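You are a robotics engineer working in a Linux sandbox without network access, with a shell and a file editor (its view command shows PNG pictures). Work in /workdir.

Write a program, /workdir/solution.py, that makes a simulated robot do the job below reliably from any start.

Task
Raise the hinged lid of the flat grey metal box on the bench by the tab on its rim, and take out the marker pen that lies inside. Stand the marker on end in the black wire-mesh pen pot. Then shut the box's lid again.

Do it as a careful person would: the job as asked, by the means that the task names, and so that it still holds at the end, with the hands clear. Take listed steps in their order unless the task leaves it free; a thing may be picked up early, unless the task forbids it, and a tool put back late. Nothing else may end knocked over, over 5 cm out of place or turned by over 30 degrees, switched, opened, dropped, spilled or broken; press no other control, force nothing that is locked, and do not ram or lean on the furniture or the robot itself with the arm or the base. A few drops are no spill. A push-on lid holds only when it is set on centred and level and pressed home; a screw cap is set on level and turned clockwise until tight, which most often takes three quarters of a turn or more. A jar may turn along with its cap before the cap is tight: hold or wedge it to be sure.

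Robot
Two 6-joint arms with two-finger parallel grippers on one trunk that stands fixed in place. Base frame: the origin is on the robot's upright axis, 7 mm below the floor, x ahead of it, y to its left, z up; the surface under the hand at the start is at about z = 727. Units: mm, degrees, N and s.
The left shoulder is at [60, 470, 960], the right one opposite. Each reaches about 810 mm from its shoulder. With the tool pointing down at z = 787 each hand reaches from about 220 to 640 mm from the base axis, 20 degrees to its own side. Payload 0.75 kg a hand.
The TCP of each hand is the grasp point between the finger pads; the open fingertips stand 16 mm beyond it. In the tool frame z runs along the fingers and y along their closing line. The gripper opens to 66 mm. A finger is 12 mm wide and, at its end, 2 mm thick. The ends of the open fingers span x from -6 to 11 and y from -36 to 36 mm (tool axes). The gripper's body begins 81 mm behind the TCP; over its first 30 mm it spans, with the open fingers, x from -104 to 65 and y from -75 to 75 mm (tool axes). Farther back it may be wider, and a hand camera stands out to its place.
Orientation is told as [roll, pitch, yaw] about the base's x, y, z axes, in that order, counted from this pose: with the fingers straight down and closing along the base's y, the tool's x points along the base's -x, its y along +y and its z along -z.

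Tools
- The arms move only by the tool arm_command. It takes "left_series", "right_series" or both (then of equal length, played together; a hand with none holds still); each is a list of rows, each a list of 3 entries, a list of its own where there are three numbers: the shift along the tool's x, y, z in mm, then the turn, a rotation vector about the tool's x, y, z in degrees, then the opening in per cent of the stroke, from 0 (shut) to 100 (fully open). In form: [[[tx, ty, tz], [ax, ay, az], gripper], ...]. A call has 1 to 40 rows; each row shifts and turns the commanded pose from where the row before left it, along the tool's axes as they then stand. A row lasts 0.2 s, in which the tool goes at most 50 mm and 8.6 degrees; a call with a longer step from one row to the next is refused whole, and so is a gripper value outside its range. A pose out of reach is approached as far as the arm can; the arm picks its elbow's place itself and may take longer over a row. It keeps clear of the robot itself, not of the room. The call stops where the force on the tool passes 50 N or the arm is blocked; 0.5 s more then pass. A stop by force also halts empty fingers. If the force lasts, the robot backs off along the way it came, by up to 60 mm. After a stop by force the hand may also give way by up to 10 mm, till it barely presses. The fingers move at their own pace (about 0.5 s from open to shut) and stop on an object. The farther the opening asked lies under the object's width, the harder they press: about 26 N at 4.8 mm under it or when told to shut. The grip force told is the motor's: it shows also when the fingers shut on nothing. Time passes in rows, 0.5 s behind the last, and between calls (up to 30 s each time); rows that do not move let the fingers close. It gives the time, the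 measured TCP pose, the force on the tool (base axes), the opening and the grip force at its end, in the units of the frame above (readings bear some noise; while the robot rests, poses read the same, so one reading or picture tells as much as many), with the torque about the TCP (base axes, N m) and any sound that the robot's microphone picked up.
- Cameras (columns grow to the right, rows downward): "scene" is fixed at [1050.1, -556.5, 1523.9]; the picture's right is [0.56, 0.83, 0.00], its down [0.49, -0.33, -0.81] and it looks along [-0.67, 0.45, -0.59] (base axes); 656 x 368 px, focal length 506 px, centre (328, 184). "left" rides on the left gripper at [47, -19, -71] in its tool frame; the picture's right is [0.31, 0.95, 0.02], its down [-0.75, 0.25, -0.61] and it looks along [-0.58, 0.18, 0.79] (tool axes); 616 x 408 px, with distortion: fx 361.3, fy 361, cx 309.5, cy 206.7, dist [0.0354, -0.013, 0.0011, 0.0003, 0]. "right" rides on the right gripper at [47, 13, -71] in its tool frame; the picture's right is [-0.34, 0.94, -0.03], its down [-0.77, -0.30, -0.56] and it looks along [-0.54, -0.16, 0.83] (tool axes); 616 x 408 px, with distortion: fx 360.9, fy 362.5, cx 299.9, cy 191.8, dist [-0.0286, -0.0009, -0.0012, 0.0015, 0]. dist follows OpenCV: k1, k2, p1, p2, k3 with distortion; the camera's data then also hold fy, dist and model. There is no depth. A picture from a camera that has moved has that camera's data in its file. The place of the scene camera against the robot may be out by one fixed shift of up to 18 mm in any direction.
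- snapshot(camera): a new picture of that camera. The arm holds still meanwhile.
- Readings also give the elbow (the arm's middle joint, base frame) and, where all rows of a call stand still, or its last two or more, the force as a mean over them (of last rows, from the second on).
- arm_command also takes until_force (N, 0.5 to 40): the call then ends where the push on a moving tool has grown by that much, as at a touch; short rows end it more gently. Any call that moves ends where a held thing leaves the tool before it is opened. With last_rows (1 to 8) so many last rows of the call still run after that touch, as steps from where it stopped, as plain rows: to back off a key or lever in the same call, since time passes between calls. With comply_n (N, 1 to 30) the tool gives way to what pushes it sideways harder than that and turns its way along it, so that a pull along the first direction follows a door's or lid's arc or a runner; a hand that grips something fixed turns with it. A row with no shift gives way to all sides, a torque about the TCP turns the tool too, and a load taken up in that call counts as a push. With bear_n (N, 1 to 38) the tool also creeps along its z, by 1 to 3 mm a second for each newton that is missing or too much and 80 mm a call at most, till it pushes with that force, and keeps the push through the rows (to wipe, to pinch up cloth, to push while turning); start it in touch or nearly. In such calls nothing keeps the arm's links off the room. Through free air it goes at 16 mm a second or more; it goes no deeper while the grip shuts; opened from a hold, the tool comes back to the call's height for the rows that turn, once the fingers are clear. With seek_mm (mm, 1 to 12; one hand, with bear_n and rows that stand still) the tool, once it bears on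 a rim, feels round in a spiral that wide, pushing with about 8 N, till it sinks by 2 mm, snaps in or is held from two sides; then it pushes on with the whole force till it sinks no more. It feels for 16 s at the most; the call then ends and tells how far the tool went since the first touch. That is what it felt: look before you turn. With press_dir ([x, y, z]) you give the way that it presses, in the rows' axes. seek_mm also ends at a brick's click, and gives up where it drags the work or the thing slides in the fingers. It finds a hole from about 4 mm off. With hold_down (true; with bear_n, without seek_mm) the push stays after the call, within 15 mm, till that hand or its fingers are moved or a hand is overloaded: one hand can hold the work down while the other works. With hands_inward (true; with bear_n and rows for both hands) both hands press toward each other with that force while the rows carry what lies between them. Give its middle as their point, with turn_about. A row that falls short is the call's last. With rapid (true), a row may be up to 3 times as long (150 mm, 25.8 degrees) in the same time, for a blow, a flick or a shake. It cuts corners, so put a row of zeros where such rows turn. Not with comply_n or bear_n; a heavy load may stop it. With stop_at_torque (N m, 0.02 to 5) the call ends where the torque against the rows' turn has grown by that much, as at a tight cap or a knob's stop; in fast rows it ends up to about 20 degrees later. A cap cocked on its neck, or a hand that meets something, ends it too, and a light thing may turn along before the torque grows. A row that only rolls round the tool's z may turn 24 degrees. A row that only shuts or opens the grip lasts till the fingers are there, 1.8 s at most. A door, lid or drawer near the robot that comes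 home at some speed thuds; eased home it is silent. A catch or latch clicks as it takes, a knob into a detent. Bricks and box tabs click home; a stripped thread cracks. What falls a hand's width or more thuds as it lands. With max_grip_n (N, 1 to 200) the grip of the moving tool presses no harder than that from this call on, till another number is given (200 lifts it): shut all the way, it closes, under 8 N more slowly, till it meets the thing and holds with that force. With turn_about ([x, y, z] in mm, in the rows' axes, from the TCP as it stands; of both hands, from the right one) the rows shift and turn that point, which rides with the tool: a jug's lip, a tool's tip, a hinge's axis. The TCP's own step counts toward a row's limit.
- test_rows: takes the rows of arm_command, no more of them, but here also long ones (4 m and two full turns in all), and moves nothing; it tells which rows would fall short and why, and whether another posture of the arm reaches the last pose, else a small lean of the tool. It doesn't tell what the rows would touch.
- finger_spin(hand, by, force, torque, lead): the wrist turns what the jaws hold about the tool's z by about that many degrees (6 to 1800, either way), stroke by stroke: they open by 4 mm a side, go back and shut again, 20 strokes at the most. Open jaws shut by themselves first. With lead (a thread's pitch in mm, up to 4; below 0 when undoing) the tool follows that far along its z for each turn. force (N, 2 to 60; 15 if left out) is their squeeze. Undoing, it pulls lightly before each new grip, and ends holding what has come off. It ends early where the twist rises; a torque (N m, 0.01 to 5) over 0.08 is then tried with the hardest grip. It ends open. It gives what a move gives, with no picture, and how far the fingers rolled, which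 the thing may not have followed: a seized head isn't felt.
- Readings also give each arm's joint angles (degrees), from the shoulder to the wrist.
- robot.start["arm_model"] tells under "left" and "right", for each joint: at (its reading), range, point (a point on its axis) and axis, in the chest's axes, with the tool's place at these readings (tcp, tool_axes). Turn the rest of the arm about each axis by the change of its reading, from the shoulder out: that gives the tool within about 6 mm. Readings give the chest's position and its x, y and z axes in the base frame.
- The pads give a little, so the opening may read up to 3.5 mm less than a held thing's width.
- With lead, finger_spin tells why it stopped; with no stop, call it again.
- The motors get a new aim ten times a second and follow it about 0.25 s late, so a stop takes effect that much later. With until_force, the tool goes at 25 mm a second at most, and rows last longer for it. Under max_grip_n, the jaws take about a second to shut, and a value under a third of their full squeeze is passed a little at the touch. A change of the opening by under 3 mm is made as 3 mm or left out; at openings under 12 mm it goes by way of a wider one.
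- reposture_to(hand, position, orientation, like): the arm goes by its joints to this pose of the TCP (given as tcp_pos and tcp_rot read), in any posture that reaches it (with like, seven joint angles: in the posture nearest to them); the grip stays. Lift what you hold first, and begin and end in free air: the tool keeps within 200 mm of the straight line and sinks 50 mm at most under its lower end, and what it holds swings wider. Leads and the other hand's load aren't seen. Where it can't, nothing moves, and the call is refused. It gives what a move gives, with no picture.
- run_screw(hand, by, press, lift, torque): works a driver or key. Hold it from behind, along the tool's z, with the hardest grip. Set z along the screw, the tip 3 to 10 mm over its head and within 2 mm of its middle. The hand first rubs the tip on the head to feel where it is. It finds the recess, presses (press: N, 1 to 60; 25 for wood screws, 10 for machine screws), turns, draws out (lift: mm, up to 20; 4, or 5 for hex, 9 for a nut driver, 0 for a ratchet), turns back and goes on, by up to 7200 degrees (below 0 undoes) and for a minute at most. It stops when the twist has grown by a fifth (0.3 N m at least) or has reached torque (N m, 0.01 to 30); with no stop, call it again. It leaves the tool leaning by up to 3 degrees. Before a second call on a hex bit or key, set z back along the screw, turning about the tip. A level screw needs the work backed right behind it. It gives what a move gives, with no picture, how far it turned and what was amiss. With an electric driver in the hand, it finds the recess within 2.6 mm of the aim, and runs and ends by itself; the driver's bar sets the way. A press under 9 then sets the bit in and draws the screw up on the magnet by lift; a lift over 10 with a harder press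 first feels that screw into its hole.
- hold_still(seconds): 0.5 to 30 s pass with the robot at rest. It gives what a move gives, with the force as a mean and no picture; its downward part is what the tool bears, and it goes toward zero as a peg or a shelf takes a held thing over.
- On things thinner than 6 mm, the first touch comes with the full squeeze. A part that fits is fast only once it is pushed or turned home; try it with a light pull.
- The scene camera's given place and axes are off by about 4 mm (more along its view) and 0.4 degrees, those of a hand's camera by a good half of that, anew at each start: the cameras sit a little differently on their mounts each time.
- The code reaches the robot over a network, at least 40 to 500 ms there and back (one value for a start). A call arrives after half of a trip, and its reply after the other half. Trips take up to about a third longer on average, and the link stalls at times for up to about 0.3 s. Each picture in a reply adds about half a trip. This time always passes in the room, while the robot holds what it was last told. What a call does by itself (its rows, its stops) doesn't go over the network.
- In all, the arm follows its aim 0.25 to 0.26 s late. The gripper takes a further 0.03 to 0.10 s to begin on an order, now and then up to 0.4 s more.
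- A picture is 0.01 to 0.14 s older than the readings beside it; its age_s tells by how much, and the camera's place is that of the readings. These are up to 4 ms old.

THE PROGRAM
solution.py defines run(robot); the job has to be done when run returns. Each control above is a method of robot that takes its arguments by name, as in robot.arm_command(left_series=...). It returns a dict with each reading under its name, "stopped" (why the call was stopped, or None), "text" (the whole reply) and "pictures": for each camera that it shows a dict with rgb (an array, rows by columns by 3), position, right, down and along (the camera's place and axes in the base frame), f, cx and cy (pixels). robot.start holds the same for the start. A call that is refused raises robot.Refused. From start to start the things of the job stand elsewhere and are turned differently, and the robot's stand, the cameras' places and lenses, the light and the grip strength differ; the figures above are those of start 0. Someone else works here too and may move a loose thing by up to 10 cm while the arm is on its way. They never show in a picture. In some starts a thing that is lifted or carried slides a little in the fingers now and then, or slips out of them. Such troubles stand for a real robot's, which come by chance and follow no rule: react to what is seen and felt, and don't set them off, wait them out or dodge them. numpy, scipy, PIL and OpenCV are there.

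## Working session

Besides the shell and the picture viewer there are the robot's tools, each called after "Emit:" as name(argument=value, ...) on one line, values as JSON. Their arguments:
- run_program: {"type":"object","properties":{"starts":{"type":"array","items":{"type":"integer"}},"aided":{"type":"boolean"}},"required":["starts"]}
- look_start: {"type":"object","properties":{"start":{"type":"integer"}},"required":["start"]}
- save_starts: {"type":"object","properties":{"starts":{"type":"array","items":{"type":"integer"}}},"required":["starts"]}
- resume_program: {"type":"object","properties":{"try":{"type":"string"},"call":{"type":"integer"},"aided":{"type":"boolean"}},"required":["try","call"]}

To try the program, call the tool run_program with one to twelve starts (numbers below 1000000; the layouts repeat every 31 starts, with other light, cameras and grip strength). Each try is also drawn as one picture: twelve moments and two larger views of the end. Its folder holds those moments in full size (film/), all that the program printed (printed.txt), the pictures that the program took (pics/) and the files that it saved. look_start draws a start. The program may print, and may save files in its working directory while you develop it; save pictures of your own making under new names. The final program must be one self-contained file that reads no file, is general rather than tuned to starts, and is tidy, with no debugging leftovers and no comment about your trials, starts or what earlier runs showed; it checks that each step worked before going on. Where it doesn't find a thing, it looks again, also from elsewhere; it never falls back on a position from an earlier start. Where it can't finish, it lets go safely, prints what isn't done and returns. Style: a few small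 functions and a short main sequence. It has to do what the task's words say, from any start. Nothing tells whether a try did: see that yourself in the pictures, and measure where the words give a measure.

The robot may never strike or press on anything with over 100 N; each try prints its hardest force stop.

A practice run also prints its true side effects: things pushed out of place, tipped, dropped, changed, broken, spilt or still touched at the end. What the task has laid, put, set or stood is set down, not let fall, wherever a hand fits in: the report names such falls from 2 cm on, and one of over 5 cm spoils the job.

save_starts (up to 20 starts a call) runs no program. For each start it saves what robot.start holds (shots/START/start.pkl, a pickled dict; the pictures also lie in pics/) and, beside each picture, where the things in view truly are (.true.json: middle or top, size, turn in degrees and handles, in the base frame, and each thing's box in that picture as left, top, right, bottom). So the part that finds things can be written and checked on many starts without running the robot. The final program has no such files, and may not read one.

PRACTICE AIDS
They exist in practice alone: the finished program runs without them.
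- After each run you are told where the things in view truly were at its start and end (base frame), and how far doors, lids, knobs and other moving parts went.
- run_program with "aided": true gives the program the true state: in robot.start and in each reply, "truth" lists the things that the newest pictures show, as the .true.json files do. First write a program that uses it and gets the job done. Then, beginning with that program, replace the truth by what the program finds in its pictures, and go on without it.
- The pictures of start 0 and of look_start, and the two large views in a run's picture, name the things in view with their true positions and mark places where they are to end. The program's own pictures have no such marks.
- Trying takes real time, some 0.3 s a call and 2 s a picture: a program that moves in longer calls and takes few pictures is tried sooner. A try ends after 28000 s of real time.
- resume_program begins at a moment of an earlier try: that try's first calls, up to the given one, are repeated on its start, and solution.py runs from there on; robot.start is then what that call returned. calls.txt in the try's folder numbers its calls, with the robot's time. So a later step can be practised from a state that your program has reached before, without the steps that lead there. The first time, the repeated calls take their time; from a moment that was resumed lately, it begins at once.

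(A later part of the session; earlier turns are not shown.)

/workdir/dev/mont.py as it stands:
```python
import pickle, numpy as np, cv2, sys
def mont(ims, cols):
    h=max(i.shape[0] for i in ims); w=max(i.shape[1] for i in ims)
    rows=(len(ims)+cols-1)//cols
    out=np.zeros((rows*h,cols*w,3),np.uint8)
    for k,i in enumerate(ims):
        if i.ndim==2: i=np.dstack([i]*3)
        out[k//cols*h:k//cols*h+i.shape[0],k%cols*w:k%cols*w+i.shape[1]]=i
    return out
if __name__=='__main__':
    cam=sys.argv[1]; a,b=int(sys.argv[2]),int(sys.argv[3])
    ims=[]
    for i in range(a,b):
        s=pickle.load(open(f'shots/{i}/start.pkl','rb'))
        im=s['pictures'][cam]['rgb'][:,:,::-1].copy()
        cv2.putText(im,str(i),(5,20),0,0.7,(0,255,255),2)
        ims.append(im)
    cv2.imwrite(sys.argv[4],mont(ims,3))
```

View /workdir/runs/003_start0/film.png

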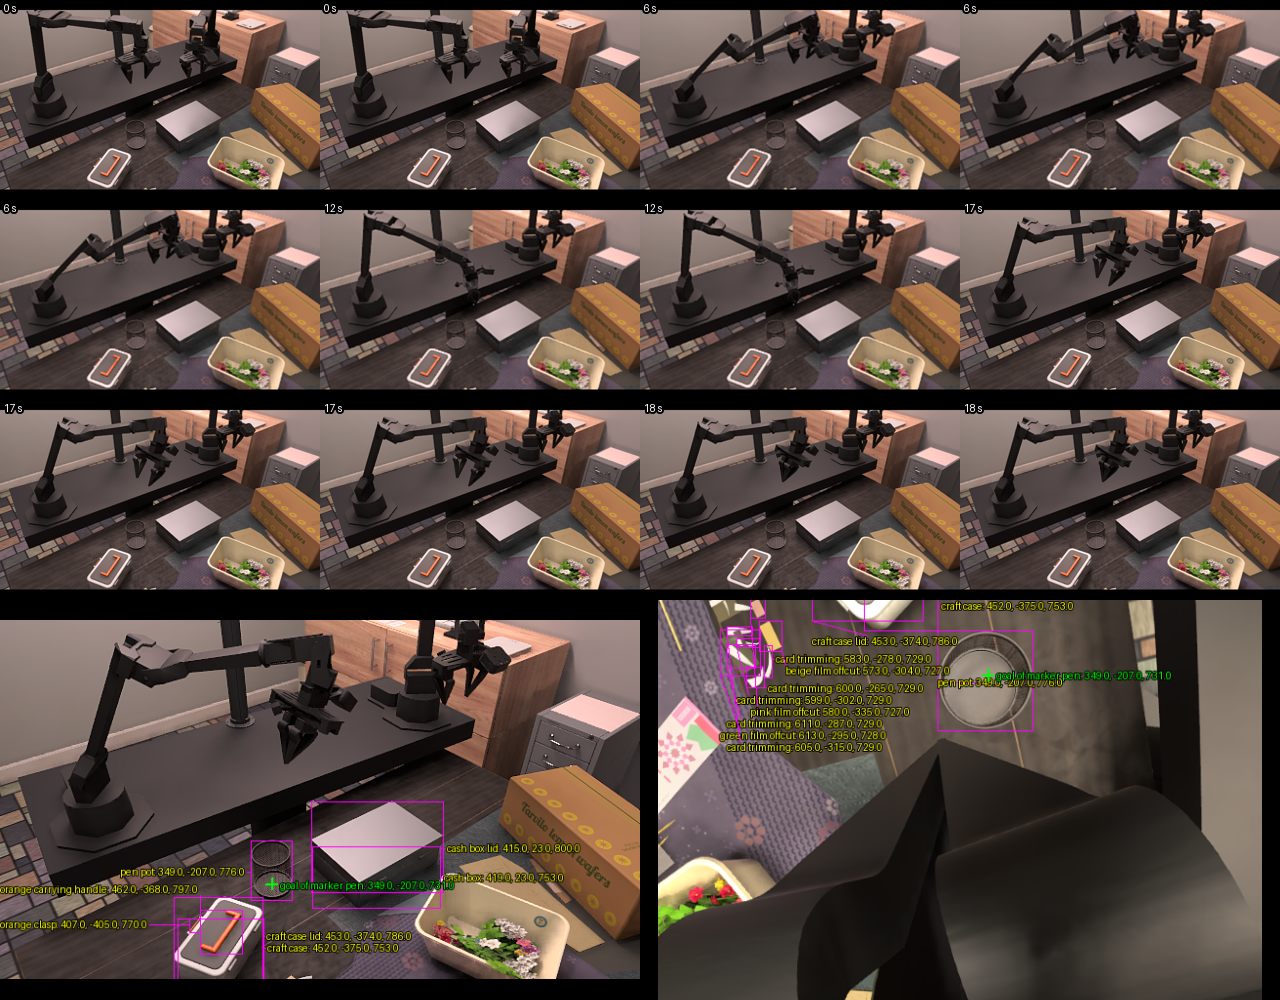

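```bash
cd /workdir; cat > dev/pics.py <<'E'
import sys,glob,cv2,numpy as np
sys.path.insert(0,'/workdir/dev')
from mont import mont
d=glob.glob(f'/workdir/runs/{sys.argv[1]}*')[0]
fs=sorted(glob.glob(d+'/pics/*.png'))
sel=sys.argv[2] if len(sys.argv)>2 else ':'
fs=eval('fs['+sel+']') if ':' in sel else [f for f in fs if any(k in f.split('/')[-1] for k in sel.split(','))]
cols=int(sys.argv[3]) if len(sys.argv)>3 else 3
sc=float(sys.argv[4]) if len(sys.argv)>4 else 1
ims=[]
for f in fs:
    im=cv2.imread(f); im=(255*(im/255.)**0.75).astype(np.uint8); im=cv2.resize(im,None,fx=sc,fy=sc,interpolation=cv2.INTER_AREA if sc<1 else cv2.INTER_CUBIC); cv2.putText(im,f.split('/')[-1][:-4],(5,15),0,0.5,(0,255,255),1); ims.append(im)
cv2.imwrite('/workdir/view/a.png',mont(ims,cols)); print(len(fs))
E
python3 dev/pics.py 003 3:12
```

```text
9
```

View /workdir/view/a.png

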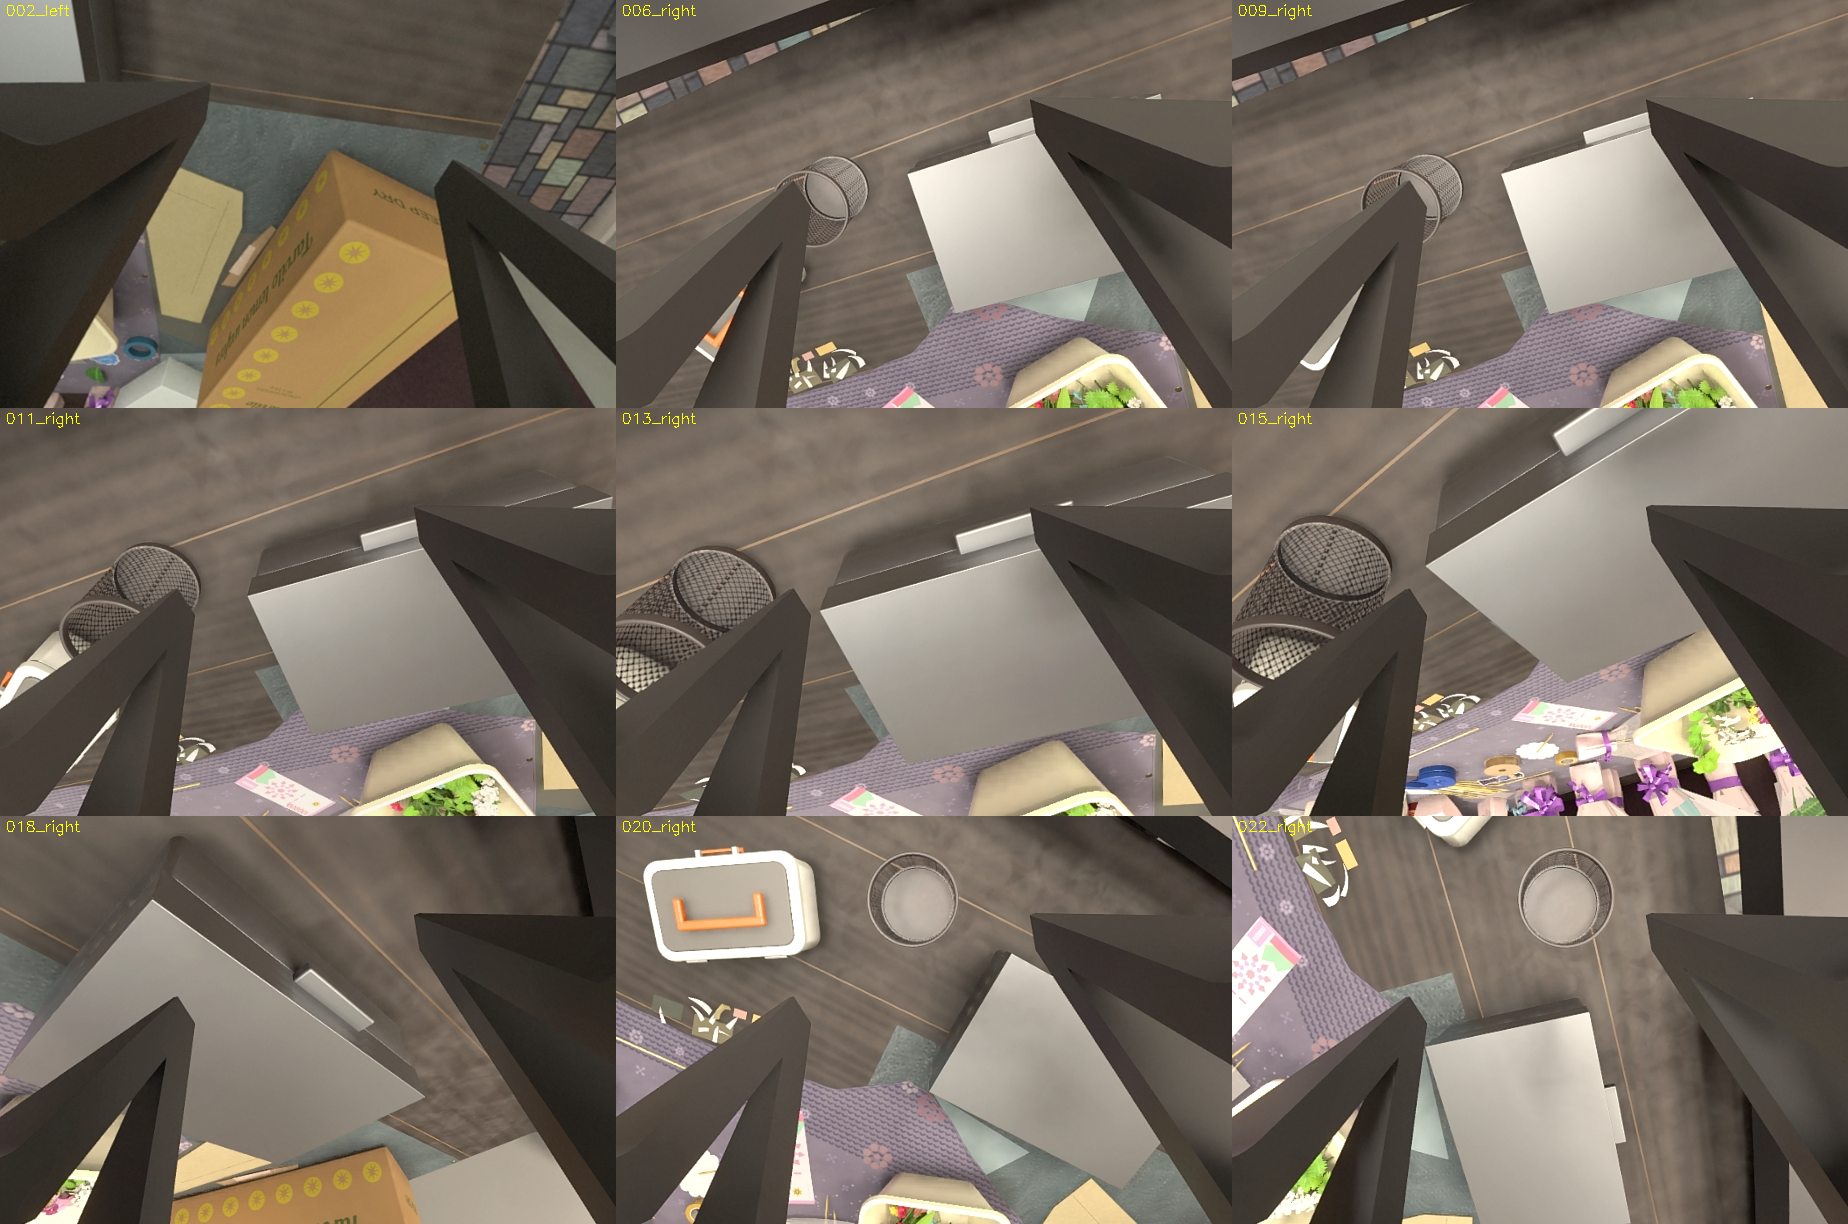

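```bash
cd /workdir; cat > dev/util.py <<'E'
import sys,glob,cv2,pickle,json,numpy as np
sys.path.insert(0,'/workdir/dev')
from mont import mont
from scipy.spatial.transform import Rotation as Rot
np.set_printoptions(suppress=True,linewidth=200,precision=2)
def rundir(k): return glob.glob(f'/workdir/runs/{k}_*')[0]
def load(k): return pickle.load(open(rundir(k)+'/log.pkl','rb'))
def camRK(p):
    R=np.array([p['right'],p['down'],p['along']]); u,_,v=np.linalg.svd(R); R=u@v
    K=np.array([[p['f'],0,p['cx']],[0,p.get('fy',p['f']),p['cy']],[0,0,1]])
    return R,np.array(p['position'],float),K,np.array(p.get('dist',np.zeros(5)),float)
def proj(p,X,R=None,t=None):
    R0,t0,K,d=camRK(p); R=R0 if R is None else R; t=t0 if t is None else t
    Xc=(np.asarray(X,float).reshape(-1,3)-t)@R.T
    return cv2.projectPoints(Xc,np.zeros(3),np.zeros(3),K,d)[0].reshape(-1,2)
def bgr(p,g=0.75,s=1):
    im=np.ascontiguousarray((255*(p['rgb'][:,:,::-1]/255.)**g).astype(np.uint8))
    return im if s==1 else cv2.resize(im,None,fx=s,fy=s,interpolation=cv2.INTER_CUBIC)
E
cat > dev/t1.py <<'E'
from util import *
L=load('003'); P=[l[3]['pictures'][l[1]] for l in L if l[0]=='snap' and l[1]=='right']
ims=[]
for k,(x0,y0) in [(3,(300,70)),(5,(260,130)),(4,(290,0)),(7,(300,240))]:
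    im=bgr(P[k])[y0:y0+110,x0:x0+180]; im=cv2.resize(im,None,fx=5,fy=5,interpolation=cv2.INTER_CUBIC)
    for x in range(0,180,20): cv2.putText(im,str(x+x0),(x*5,12),0,0.4,(0,255,255)); cv2.line(im,(x*5+2,0),(x*5+2,20),(0,255,255))
    for y in range(0,110,20): cv2.putText(im,str(y+y0),(0,y*5+12),0,0.4,(0,255,255)); cv2.line(im,(0,y*5+2),(20,y*5+2),(0,255,255))
    ims.append(im)
cv2.imwrite('/workdir/view/a.png',mont(ims,2))
E
python3 dev/t1.py
```

```text
(no output)
```

View /workdir/view/a.png

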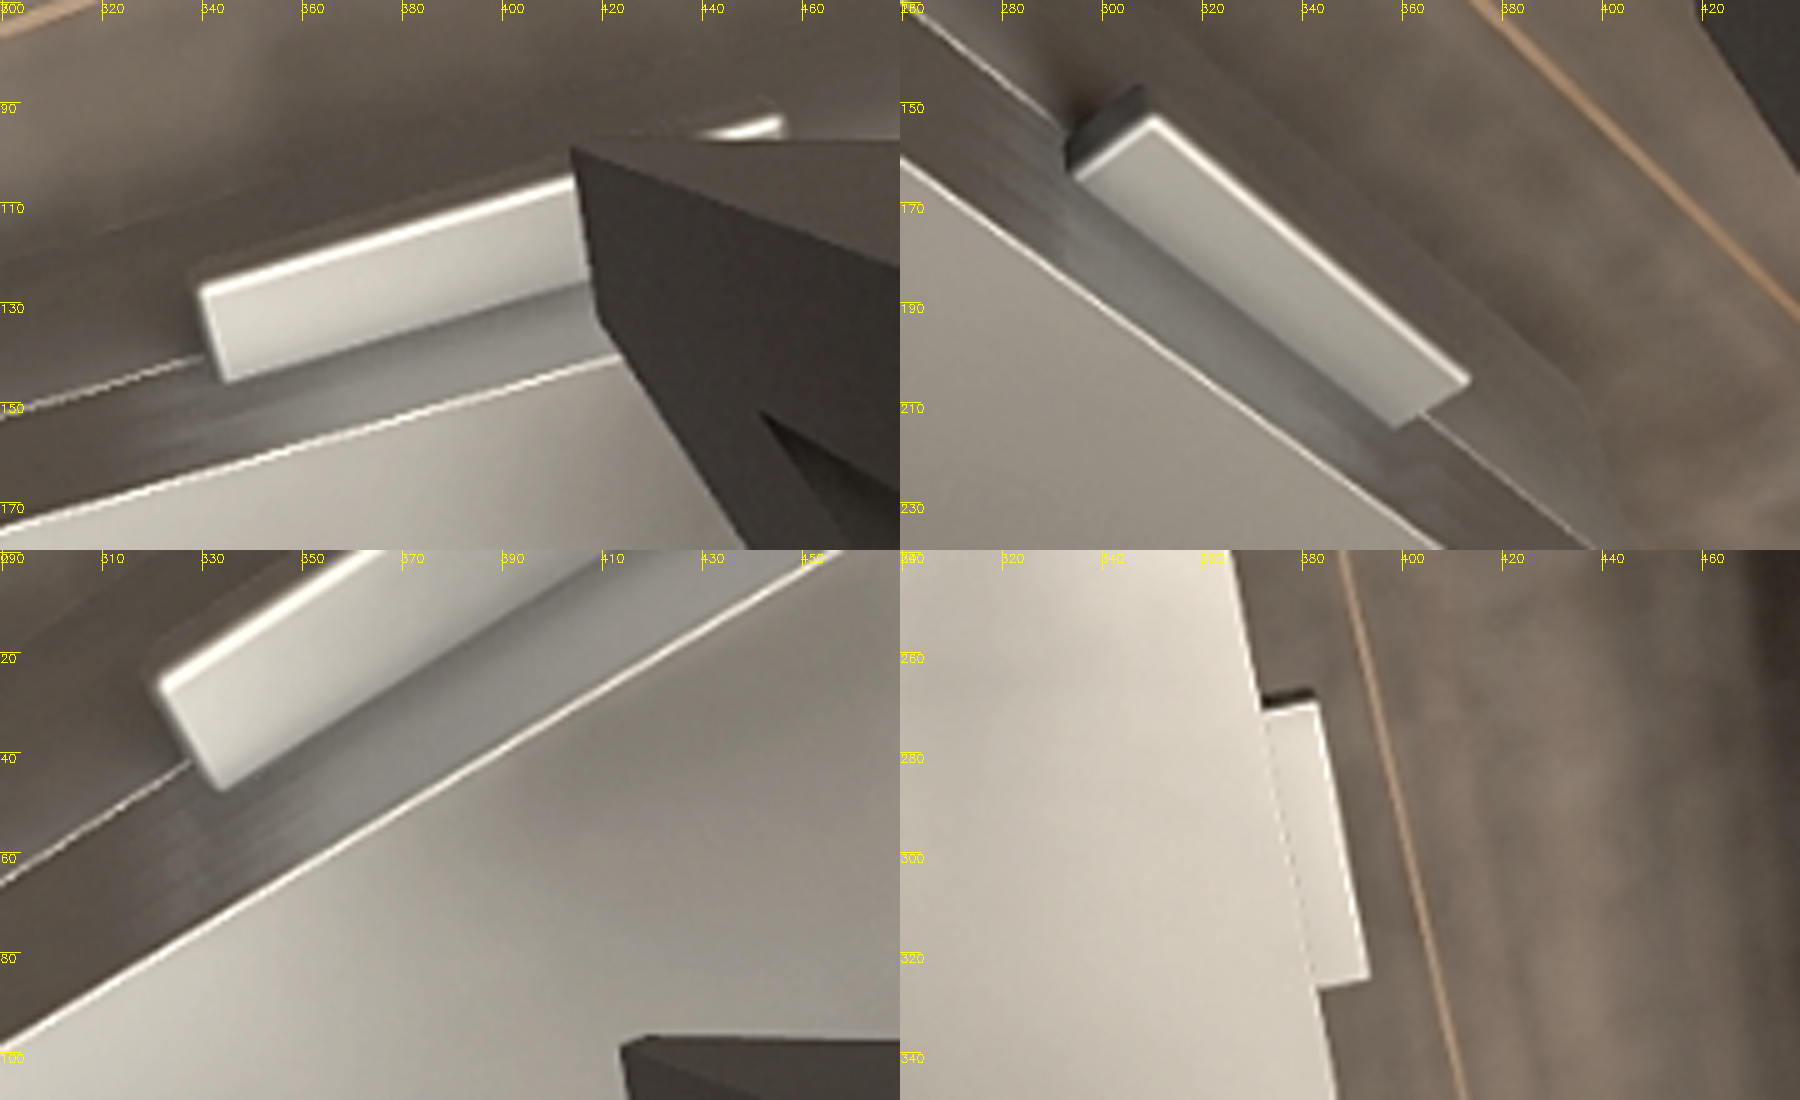

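```bash
cd /workdir; cat > dev/t2.py <<'E'
from util import *
from scipy.optimize import least_squares
L=load('003'); P=[l[3]['pictures'][l[1]] for l in L if l[0]=='snap' and l[1]=='right']
obs={3:dict(FR=(204.5,202.5),BR=(301,357),OR=(339.5,126.5),IR=(344.3,145.8),OL=(455.5,92.5)),
5:dict(FR=(153,84),FL=(424,281),OR=(309.8,152.5),IR=(294,165),OL=(373.3,205.5),IL=(358.5,215),ORb=(307,146.5),FRf=(177,20)),
7:dict(FR=(356.5,196),BR=(195,230),OR=(382.5,269.5),OL=(393,325)),
0:dict(FR=(292,174),BR=(339,312),FL=(545,95),OR=(373,132),IR=(376,142)),
4:dict(FR=(194,157),BR=(339,276),OR=(321,26),IR=(333.5,47.5)),
2:dict(FR=(248,188),BR=(314,329),OR=(360.5,128),IR=(364,143)),
6:dict(FR=(396,138),BR=(314,274),BL=(509,374))}
def model(x):
    D,tw,td,tz,tt=x[:5]; W=245
    m=dict(FR=(-D/2,-W/2,800),FL=(-D/2,W/2,800),BR=(D/2,-W/2,800),BL=(D/2,W/2,800),OR=(-D/2-td,-tw/2,tz),IR=(-D/2,-tw/2,tz),OL=(-D/2-td,tw/2,tz),IL=(-D/2,tw/2,tz),ORb=(-D/2-td,-tw/2,tz-tt),FRf=(-D/2+2,-W/2+2,727))
    R=Rot.from_euler('z',2.9,degrees=True).as_matrix()
    return {k:R@v+[419,23,0] for k,v in m.items()}
def res(x):
    m=model(x); o=[]
    for j,(k,ob) in enumerate(obs.items()):
        R,t,_,_=camRK(P[k]); c=x[5+6*j:11+6*j]
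        R=R@Rot.from_rotvec(c[:3],degrees=True).as_matrix().T; t=t+c[3:]
        o+=list((proj(P[k],[m[n] for n in ob],R,t)-np.array(list(ob.values()))).ravel()); o+=list(c/[5,5,5,15,15,15]*.5)
    return np.array(o)
s=least_squares(res,np.r_[165,60,12,785,5,np.zeros(6*len(obs))]); print(s.x[:5]); print(list(obs)); print(s.x[5:].reshape(-1,6)); print(s.fun)
E
python3 dev/t2.py
```

```text
[167.97  66.67  12.07 780.08   6.33]
[3, 5, 7, 0, 4, 2, 6]
[[ -4.54   2.07   0.89   4.75  11.91  -4.88]
 [ -0.61   0.43   3.89   4.62  -7.87  -9.3 ]
 [ -2.52   0.88   2.56  -5.61   2.6    6.82]
 [  0.76  -1.96   4.25 -17.44 -14.75 -12.62]
 [ -2.61   1.58   2.39   2.96  -1.83  -5.54]
 [ -1.23   1.65   3.12   3.08  -3.25  -2.66]
 [ -2.47  -3.13   2.09 -31.13   9.97  -5.36]]
[ 1.2   0.03 -1.08  0.02 -0.98  1.45  0.05 -0.07  0.52 -1.33 -0.45  0.21  0.09  0.16  0.4  -0.16 -0.44 -0.18  0.54  0.04  0.11  0.75  0.16 -0.16 -1.09  0.17 -0.78 -0.64  1.5  -0.3   0.04  0.29 -0.06
  0.04  0.39  0.15 -0.26 -0.31  0.07  0.03 -0.05 -0.04 -0.19  0.12  0.17 -0.12 -0.25  0.09  0.26 -0.19  0.09  0.23 -0.29 -0.5   0.38 -0.03  0.01  0.05 -0.08 -0.46 -0.    0.92  0.08 -0.2   0.43 -0.58
 -0.49 -0.42 -0.07 -0.    0.03  0.01  0.12  0.48 -0.08 -0.5  -0.26  0.16  0.24  0.1  -0.06 -0.18 -0.01  0.    0.   -0.01 -0.08  0.11  0.09 -0.11 -0.12  0.17  0.31  0.1  -0.11 -0.09 -0.16 -0.42  0.53
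  0.33 -0.32  0.13 -0.25 -0.31  0.21 -1.04  0.33 -0.18]
```

```bash
cd /workdir; cat > dev/t3.py <<'E'
from util import *
def S(i): return pickle.load(open(f'/workdir/shots/{i}/start.pkl','rb'))
def ray(p,uv):
    R,t,K,d=camRK(p); v=R.T@np.linalg.inv(K)@np.r_[uv,1]; return t,v/np.linalg.norm(v)
def tri(obs):
    A=np.zeros((3,3));b=np.zeros(3)
    for i,uv in obs:
        t,v=ray(S(i)['pictures']['scene'],uv); M=np.eye(3)-np.outer(v,v); A+=M;b+=M@t
    return np.linalg.solve(A,b)
print('left front top',tri([(0,(487,101)),(4,(1282-656,514-368)),(5,(1941-1312,488-368)),(16,(1158-656,434-368)),(19,(1205-656,832-736)),(21,(524,1180-1104)),(14,(1965-1312,142)),(8,(1923-1312,814-736))]))
print('left front bottom',tri([(0,(484,116)),(4,(1273-656,540-368)),(5,(1932-1312,514-368)),(16,(1157-656,455-368)),(19,(1203-656,857-736)),(21,(521,1201-1104)),(14,(1958-1312,170)),(8,(1916-1312,834-736))]))
print('right front top',tri([(0,(52,265)),(2,(1493-1312,117)),(3,(149,490-368)),(9,(88,1208-1104)),(12,(235,143)),(22,(701-656,1243-1104))]))
print('right front bottom',tri([(0,(57,282)),(2,(1496-1312,135)),(3,(152,509-368)),(9,(94,1225-1104)),(12,(237,158)),(22,(708-656,1266-1104))]))
ims=[]
for i,side in [(13,'right'),(13,'left'),(2,'left'),(22,'left'),(18,'left'),(23,'left'),(26,'right'),(37,'right'),(27,'left')]:
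    s=S(i); p=s['pictures']['scene']; c=proj(p,np.array(s[side+'_tcp_pos'])+[0,0,60])[0]
    im=cv2.getRectSubPix(bgr(p,0.5),(220,180),tuple(c)); ims.append(cv2.resize(im,None,fx=2.5,fy=2.5,interpolation=cv2.INTER_CUBIC))
cv2.imwrite('/workdir/view/a.png',mont(ims,3))
for i in range(0,40,2):
    s=S(i); o=[]
    for side in ['left','right']:
        R=Rot.from_euler('xyz',s[side+'_tcp_rot'],degrees=True).as_matrix()@np.diag([-1,1,-1]); p=s['pictures'][side]
        o+=[np.array(s[side+'_tcp_pos']).round(),np.array(s[side+'_tcp_rot']).round(),(R.T@(p['position']-s[side+'_tcp_pos'])).round(),R.T@p['along'],round(p['f'])]
    print(i,*o,s['chest position'])
E
python3 dev/t3.py
```

```text
left front top [182.3  593.32 843.27]
left front bottom [184.04 600.96 785.55]
right front top [ 169.37 -611.02  820.01]
right front bottom [ 166.82 -615.37  769.7 ]
0 [340.  97. 974.] [ 1.  0. -0.] [ 46. -20. -71.] [-0.58  0.18  0.79] 361 [ 316. -159. 1028.] [-1.  0.  0.] [ 47.  12. -71.] [-0.54 -0.16  0.83] 361 [-0.0, -0.0, 959.8]
2 [388. 156. 959.] [ 0.  1. -0.] [ 44. -18. -71.] [-0.59  0.17  0.79] 347 [ 325. -139. 1012.] [-0.  0.  0.] [ 48.   9. -71.] [-0.61 -0.21  0.76] 365 [-0.1, 0.0, 960.2]
4 [ 290.  204. 1108.] [0. 0. 0.] [ 47.  -9. -69.] [-0.6   0.16  0.79] 417 [ 336. -111.  985.] [-0.  0.  0.] [ 55.  11. -74.] [-0.52 -0.19  0.83] 344 [-0.0, -0.0, 960.0]
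6 [ 278.   82. 1050.] [ 1.  0. -0.] [ 44. -19. -70.] [-0.51  0.14  0.85] 415 [ 312. -167. 1074.] [-0.  0.  0.] [ 54.   9. -71.] [-0.6  -0.09  0.8 ] 363 [0.1, 0.2, 960.0]
8 [ 334.  119. 1013.] [1. 0. 0.] [ 46. -13. -69.] [-0.63  0.13  0.77] 424 [ 273.  -97. 1076.] [-1.  0. -0.] [ 46.  17. -71.] [-0.61 -0.13  0.78] 399 [-0.1, -0.1, 959.9]
10 [347.  69. 983.] [1. 0. 0.] [ 47. -15. -70.] [-0.61  0.23  0.75] 424 [ 421. -272. 1008.] [-0.  1.  0.] [ 51.  16. -71.] [-0.51 -0.2   0.84] 377 [0.1, -0.1, 960.1]
12 [ 350.   49. 1010.] [ 1.  0. -0.] [ 47.  -9. -71.] [-0.58  0.12  0.8 ] 353 [ 304. -182. 1119.] [-0.  0.  0.] [ 49.  13. -71.] [-0.57 -0.19  0.8 ] 395 [-0.0, -0.1, 959.9]
14 [ 314.  164. 1084.] [ 1.  0. -0.] [ 49. -11. -71.] [-0.64  0.15  0.75] 348 [ 268. -110. 1071.] [-1.  0.  0.] [ 54.  16. -71.] [-0.57 -0.2   0.8 ] 350 [-0.1, -0.1, 960.0]
16 [343.  89. 995.] [ 1.  0. -0.] [ 52. -10. -69.] [-0.6   0.13  0.79] 379 [ 381. -288. 1086.] [-0.  1.  0.] [ 52.  13. -68.] [-0.6  -0.2   0.77] 364 [-0.1, 0.1, 960.0]
18 [ 341.   98. 1028.] [1. 0. 0.] [ 47. -14. -69.] [-0.56  0.14  0.82] 401 [ 327. -136. 1044.] [-1.  0.  0.] [ 49.  16. -69.] [-0.54 -0.15  0.83] 391 [0.0, 0.0, 960.1]
20 [385. 162. 984.] [0. 1. 0.] [ 47. -17. -74.] [-0.61  0.15  0.78] 363 [ 331. -124. 1020.] [-1.  0.  0.] [ 54.  19. -73.] [-0.55 -0.1   0.83] 384 [-0.1, 0.1, 960.1]
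22 [ 353.  225. 1032.] [1. 1. 0.] [ 53. -12. -73.] [-0.62  0.18  0.76] 361 [ 347.  -67. 1012.] [-1.  0.  0.] [ 46.  14. -74.] [-0.64 -0.13  0.76] 419 [0.1, -0.2, 960.0]
24 [ 359.  215. 1044.] [1. 1. 0.] [ 51. -18. -69.] [-0.62  0.15  0.77] 412 [ 332. -122. 1048.] [-1.  0.  0.] [ 54.  17. -74.] [-0.54 -0.09  0.84] 413 [-0.1, -0.1, 960.1]
26 [ 282.   68. 1072.] [ 1.  0. -0.] [ 50. -11. -69.] [-0.53  0.1   0.84] 348 [ 347. -234.  999.] [-0.  0.  0.] [ 53.  17. -74.] [-0.6  -0.18  0.78] 377 [0.0, 0.1, 959.9]
28 [ 276.   90. 1084.] [1. 0. 0.] [ 52. -12. -72.] [-0.6   0.09  0.79] 400 [ 406. -211.  997.] [-0.  1.  0.] [ 54.  14. -72.] [-0.56 -0.11  0.82] 384 [0.1, 0.0, 960.0]
30 [ 345.   81. 1037.] [1. 0. 0.] [ 48. -18. -69.] [-0.55  0.13  0.82] 393 [ 327. -135. 1059.] [-1.  0.  0.] [ 48.  16. -72.] [-0.54 -0.11  0.84] 326 [0.0, 0.0, 959.9]
32 [ 277.   85. 1058.] [ 1.  0. -0.] [ 45. -14. -71.] [-0.53  0.09  0.85] 393 [ 308. -174. 1096.] [-1.  0.  0.] [ 51.  19. -69.] [-0.54 -0.18  0.82] 371 [0.1, -0.0, 960.1]
34 [ 273.   99. 1076.] [1. 0. 0.] [ 55. -14. -74.] [-0.56  0.15  0.81] 383 [ 386. -158.  960.] [-1.  1.  0.] [ 49.  17. -72.] [-0.53 -0.12  0.84] 353 [-0.1, -0.2, 959.9]
36 [ 420.  231. 1001.] [0. 1. 0.] [ 44. -16. -70.] [-0.61  0.11  0.79] 372 [ 327. -136. 1020.] [-0.  0.  0.] [ 52.  19. -73.] [-0.52 -0.14  0.84] 358 [0.1, -0.3, 959.8]
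38 [ 269.  108. 1061.] [ 1.  0. -0.] [ 43. -19. -72.] [-0.52  0.18  0.84] 396 [ 308. -176. 1107.] [-0.  0.  0.] [ 48.   7. -72.] [-0.6  -0.17  0.79] 403 [0.0, -0.1, 960.0]
```

View /workdir/view/a.png

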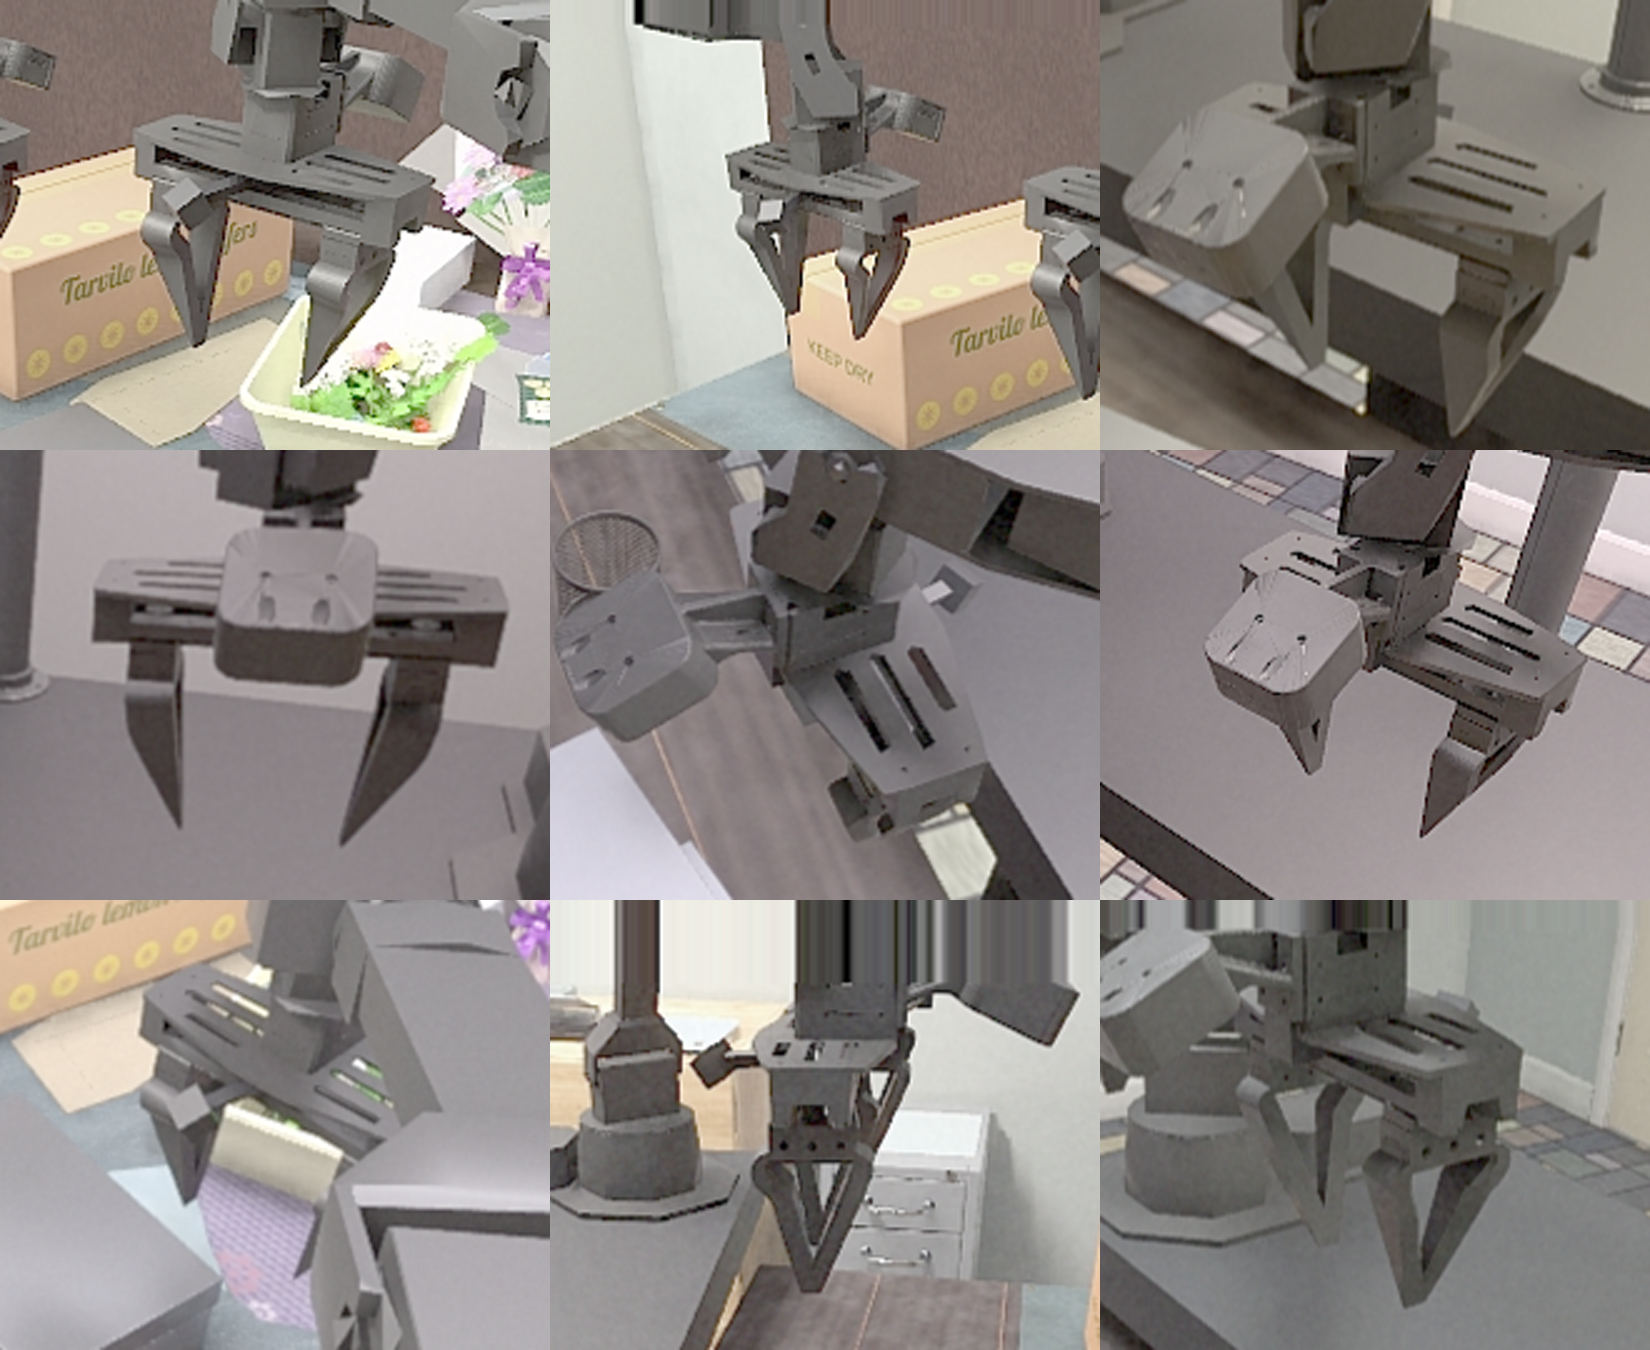

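```bash
cd /workdir; cat > dev/kin.py <<'E'
import pickle, time
import cv2
import numpy as np
from scipy.optimize import least_squares
from scipy.spatial.transform import Rotation


def pose(shift=(0, 0, 0), turn=(0, 0, 0)):
    T = np.eye(4)
    T[:3, :3] = Rotation.from_rotvec(np.array(turn, float), degrees=True).as_matrix()
    T[:3, 3] = shift
    return T


def turn_of(T):
    return Rotation.from_matrix(T[:3, :3]).as_rotvec(degrees=True)


def apply(T, points):
    return np.asarray(points, float) @ T[:3, :3].T + T[:3, 3]


def unit(v):
    return np.asarray(v, float) / np.linalg.norm(v, axis=-1, keepdims=True)


def frame(origin, z, y):
    T = pose(origin)
    x = unit(np.cross(y, z))
    T[:3, :3] = np.c_[x, np.cross(unit(z), x), unit(z)]
    return T

inv = np.linalg.inv

def read_pose(r, side):
    T = pose(r[side + '_tcp_pos'])
    T[:3, :3] = Rotation.from_euler('xyz', r[side + '_tcp_rot'], degrees=True).as_matrix() * [-1, 1, -1]
    return T

JOINTS = [0, 1, 3, 4, 5, 6]

class Chain:
    def __init__(self, start, side):
        m = start['arm_model'][side]
        chest = np.array(start['chest position'])
        self.zero, self.range, self.axis, self.point = (np.array(m[k])[JOINTS] for k in ('at', 'range', 'axis', 'point'))
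        self.point = self.point + chest
        self.axis = unit(self.axis)
        self.tool = read_pose(start, side)

    def forward(self, q):
        T, axes, points = np.eye(4), [], []
        for a, p, d in zip(self.axis, self.point, q - self.zero):
            axes.append(T[:3, :3] @ a)
            points.append(apply(T, p))
            J = pose(turn=a * d); J[:3, 3] = p - J[:3, :3] @ p
            T = T @ J
        T = T @ self.tool
        return T, np.c_[np.radians(np.cross(axes, T[:3, 3] - points)), axes].T

    def solve(self, T, q):
        w = np.array([1, 1, 1, 3, 3, 3])
        for _ in range(40):
            now, J = self.forward(q)
            miss = np.r_[T[:3, 3] - now[:3, 3], turn_of(T @ inv(now))] * w
            if np.abs(miss).max() < 0.2:
                return q
            J = J * w[:, None]
            step = np.linalg.solve(J.T @ J + 0.02 * np.eye(6), J.T @ miss)
            q = np.clip(q + step * min(1, 25 / np.abs(step).max()), self.range[:, 0] + 5, self.range[:, 1] - 5)
        return None

LOG=[]
def dump(): pickle.dump(LOG,open('log.pkl','wb'))
np.set_printoptions(suppress=True,linewidth=250,precision=1)
class Arm(Chain):
    def __init__(s,robot,side):
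        super().__init__(robot.start,side)
        s.robot=robot; s.side=side; s.take(robot.start); s.cmd=s.T.copy(); s.g=100
    def take(s,r):
        s.r=r; s.T=read_pose(r,s.side); s.q=np.array(r[s.side+'_joint angles'])[JOINTS]
    def follow(s,poses,step=40,turn=8,g=None,**kw):
        if g is not None: s.g=g
        rows=[]
        for T in poses:
            D=inv(s.cmd)@T; rv=turn_of(D)
            n=int(max(1,np.ceil(np.linalg.norm(D[:3,3])/step),np.ceil(np.linalg.norm(rv)/turn)))
            for k in range(n): rows.append([(pose(turn=-rv*k/n)[:3,:3]@D[:3,3]/n).tolist(),(rv/n).tolist(),float(s.g)])
            s.cmd=T.copy()
        for i in range(0,len(rows),40):
            r=s.robot.arm_command(**{s.side+'_series':rows[i:i+40]},**kw); s.take(r); LOG.append(('move',s.side,s.cmd.copy(),r))
            note=[x for x in r['text'].split('\n') if not x.startswith(('left_','right_','chest','time_s')) and 'allow a turn' not in x]
            if note or r['stopped']: print('NOTE',note,r['stopped'])
        print(r['time_s'],s.side,'cmd',s.cmd[:3,3],'dp',s.T[:3,3]-s.cmd[:3,3],'dR',turn_of(s.T@inv(s.cmd)),'F',r[s.side+'_ft_force'],'w',r[s.side+'_grip_width'],'q',s.q)
        if r['stopped'] or 'out of reach' in r['text']: s.cmd=s.T.copy()
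        return r
    def swing(s,q,**kw):
        q0=s.solve(s.cmd,s.q)
        if q0 is None: q0=s.q
        n=int(np.abs(q-q0).max()/6)+1
        return s.follow([s.forward(q0+(q-q0)*k/n)[0] for k in range(1,n+1)],**kw)
    def snap(s,tag=''):
        r=s.robot.snapshot(camera=s.side); LOG.append(('snap',s.side,tag,r,s.r)); return r['pictures'][s.side]
def snap(robot,tag=''):
    r=robot.snapshot(camera='scene'); LOG.append(('snap','scene',tag,r,None)); return r['pictures']['scene']
E
cat dev/kin.py > solution.py; cat >> solution.py <<'E'
def run(robot):
    LOG.append(('start',robot.start))
    box=np.array([t for t in robot.start['truth'] if t['name']=='cash box'][0]['centre'])
    A={s:Arm(robot,s) for s in ('left','right')}
    park=np.array([10,-15,95,0,90,10.])
    for a in A.values(): a.swing(park)
    rng=np.random.default_rng(1)
    for side,a in A.items():
        p=robot.start['pictures'][side]; C=pose(p['position']); C[:3,:3]=np.c_[p['right'],p['down'],p['along']]; C=inv(a.tool)@C
        n=0
        while n<24:
            q=rng.uniform([35,-15,35,-45,25,-110],[68,40,125,45,115,130]); T=a.forward(q)[0]
            c=apply(inv(T@C),box+[-20,0,40])
            if not(T[2,3]>880 and T[0,3]>250 and c[2]>200 and abs(c[0]/c[2])<.12 and -.3<c[1]/c[2]<.1): continue
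            if min(a.forward(a.q+(q-a.q)*k/8)[0][2,3] for k in range(9))<875: continue
            a.swing(q); a.snap(); n+=1
        a.swing(park)
    snap(robot)
    dump()
E
```

```text
(no output)
```

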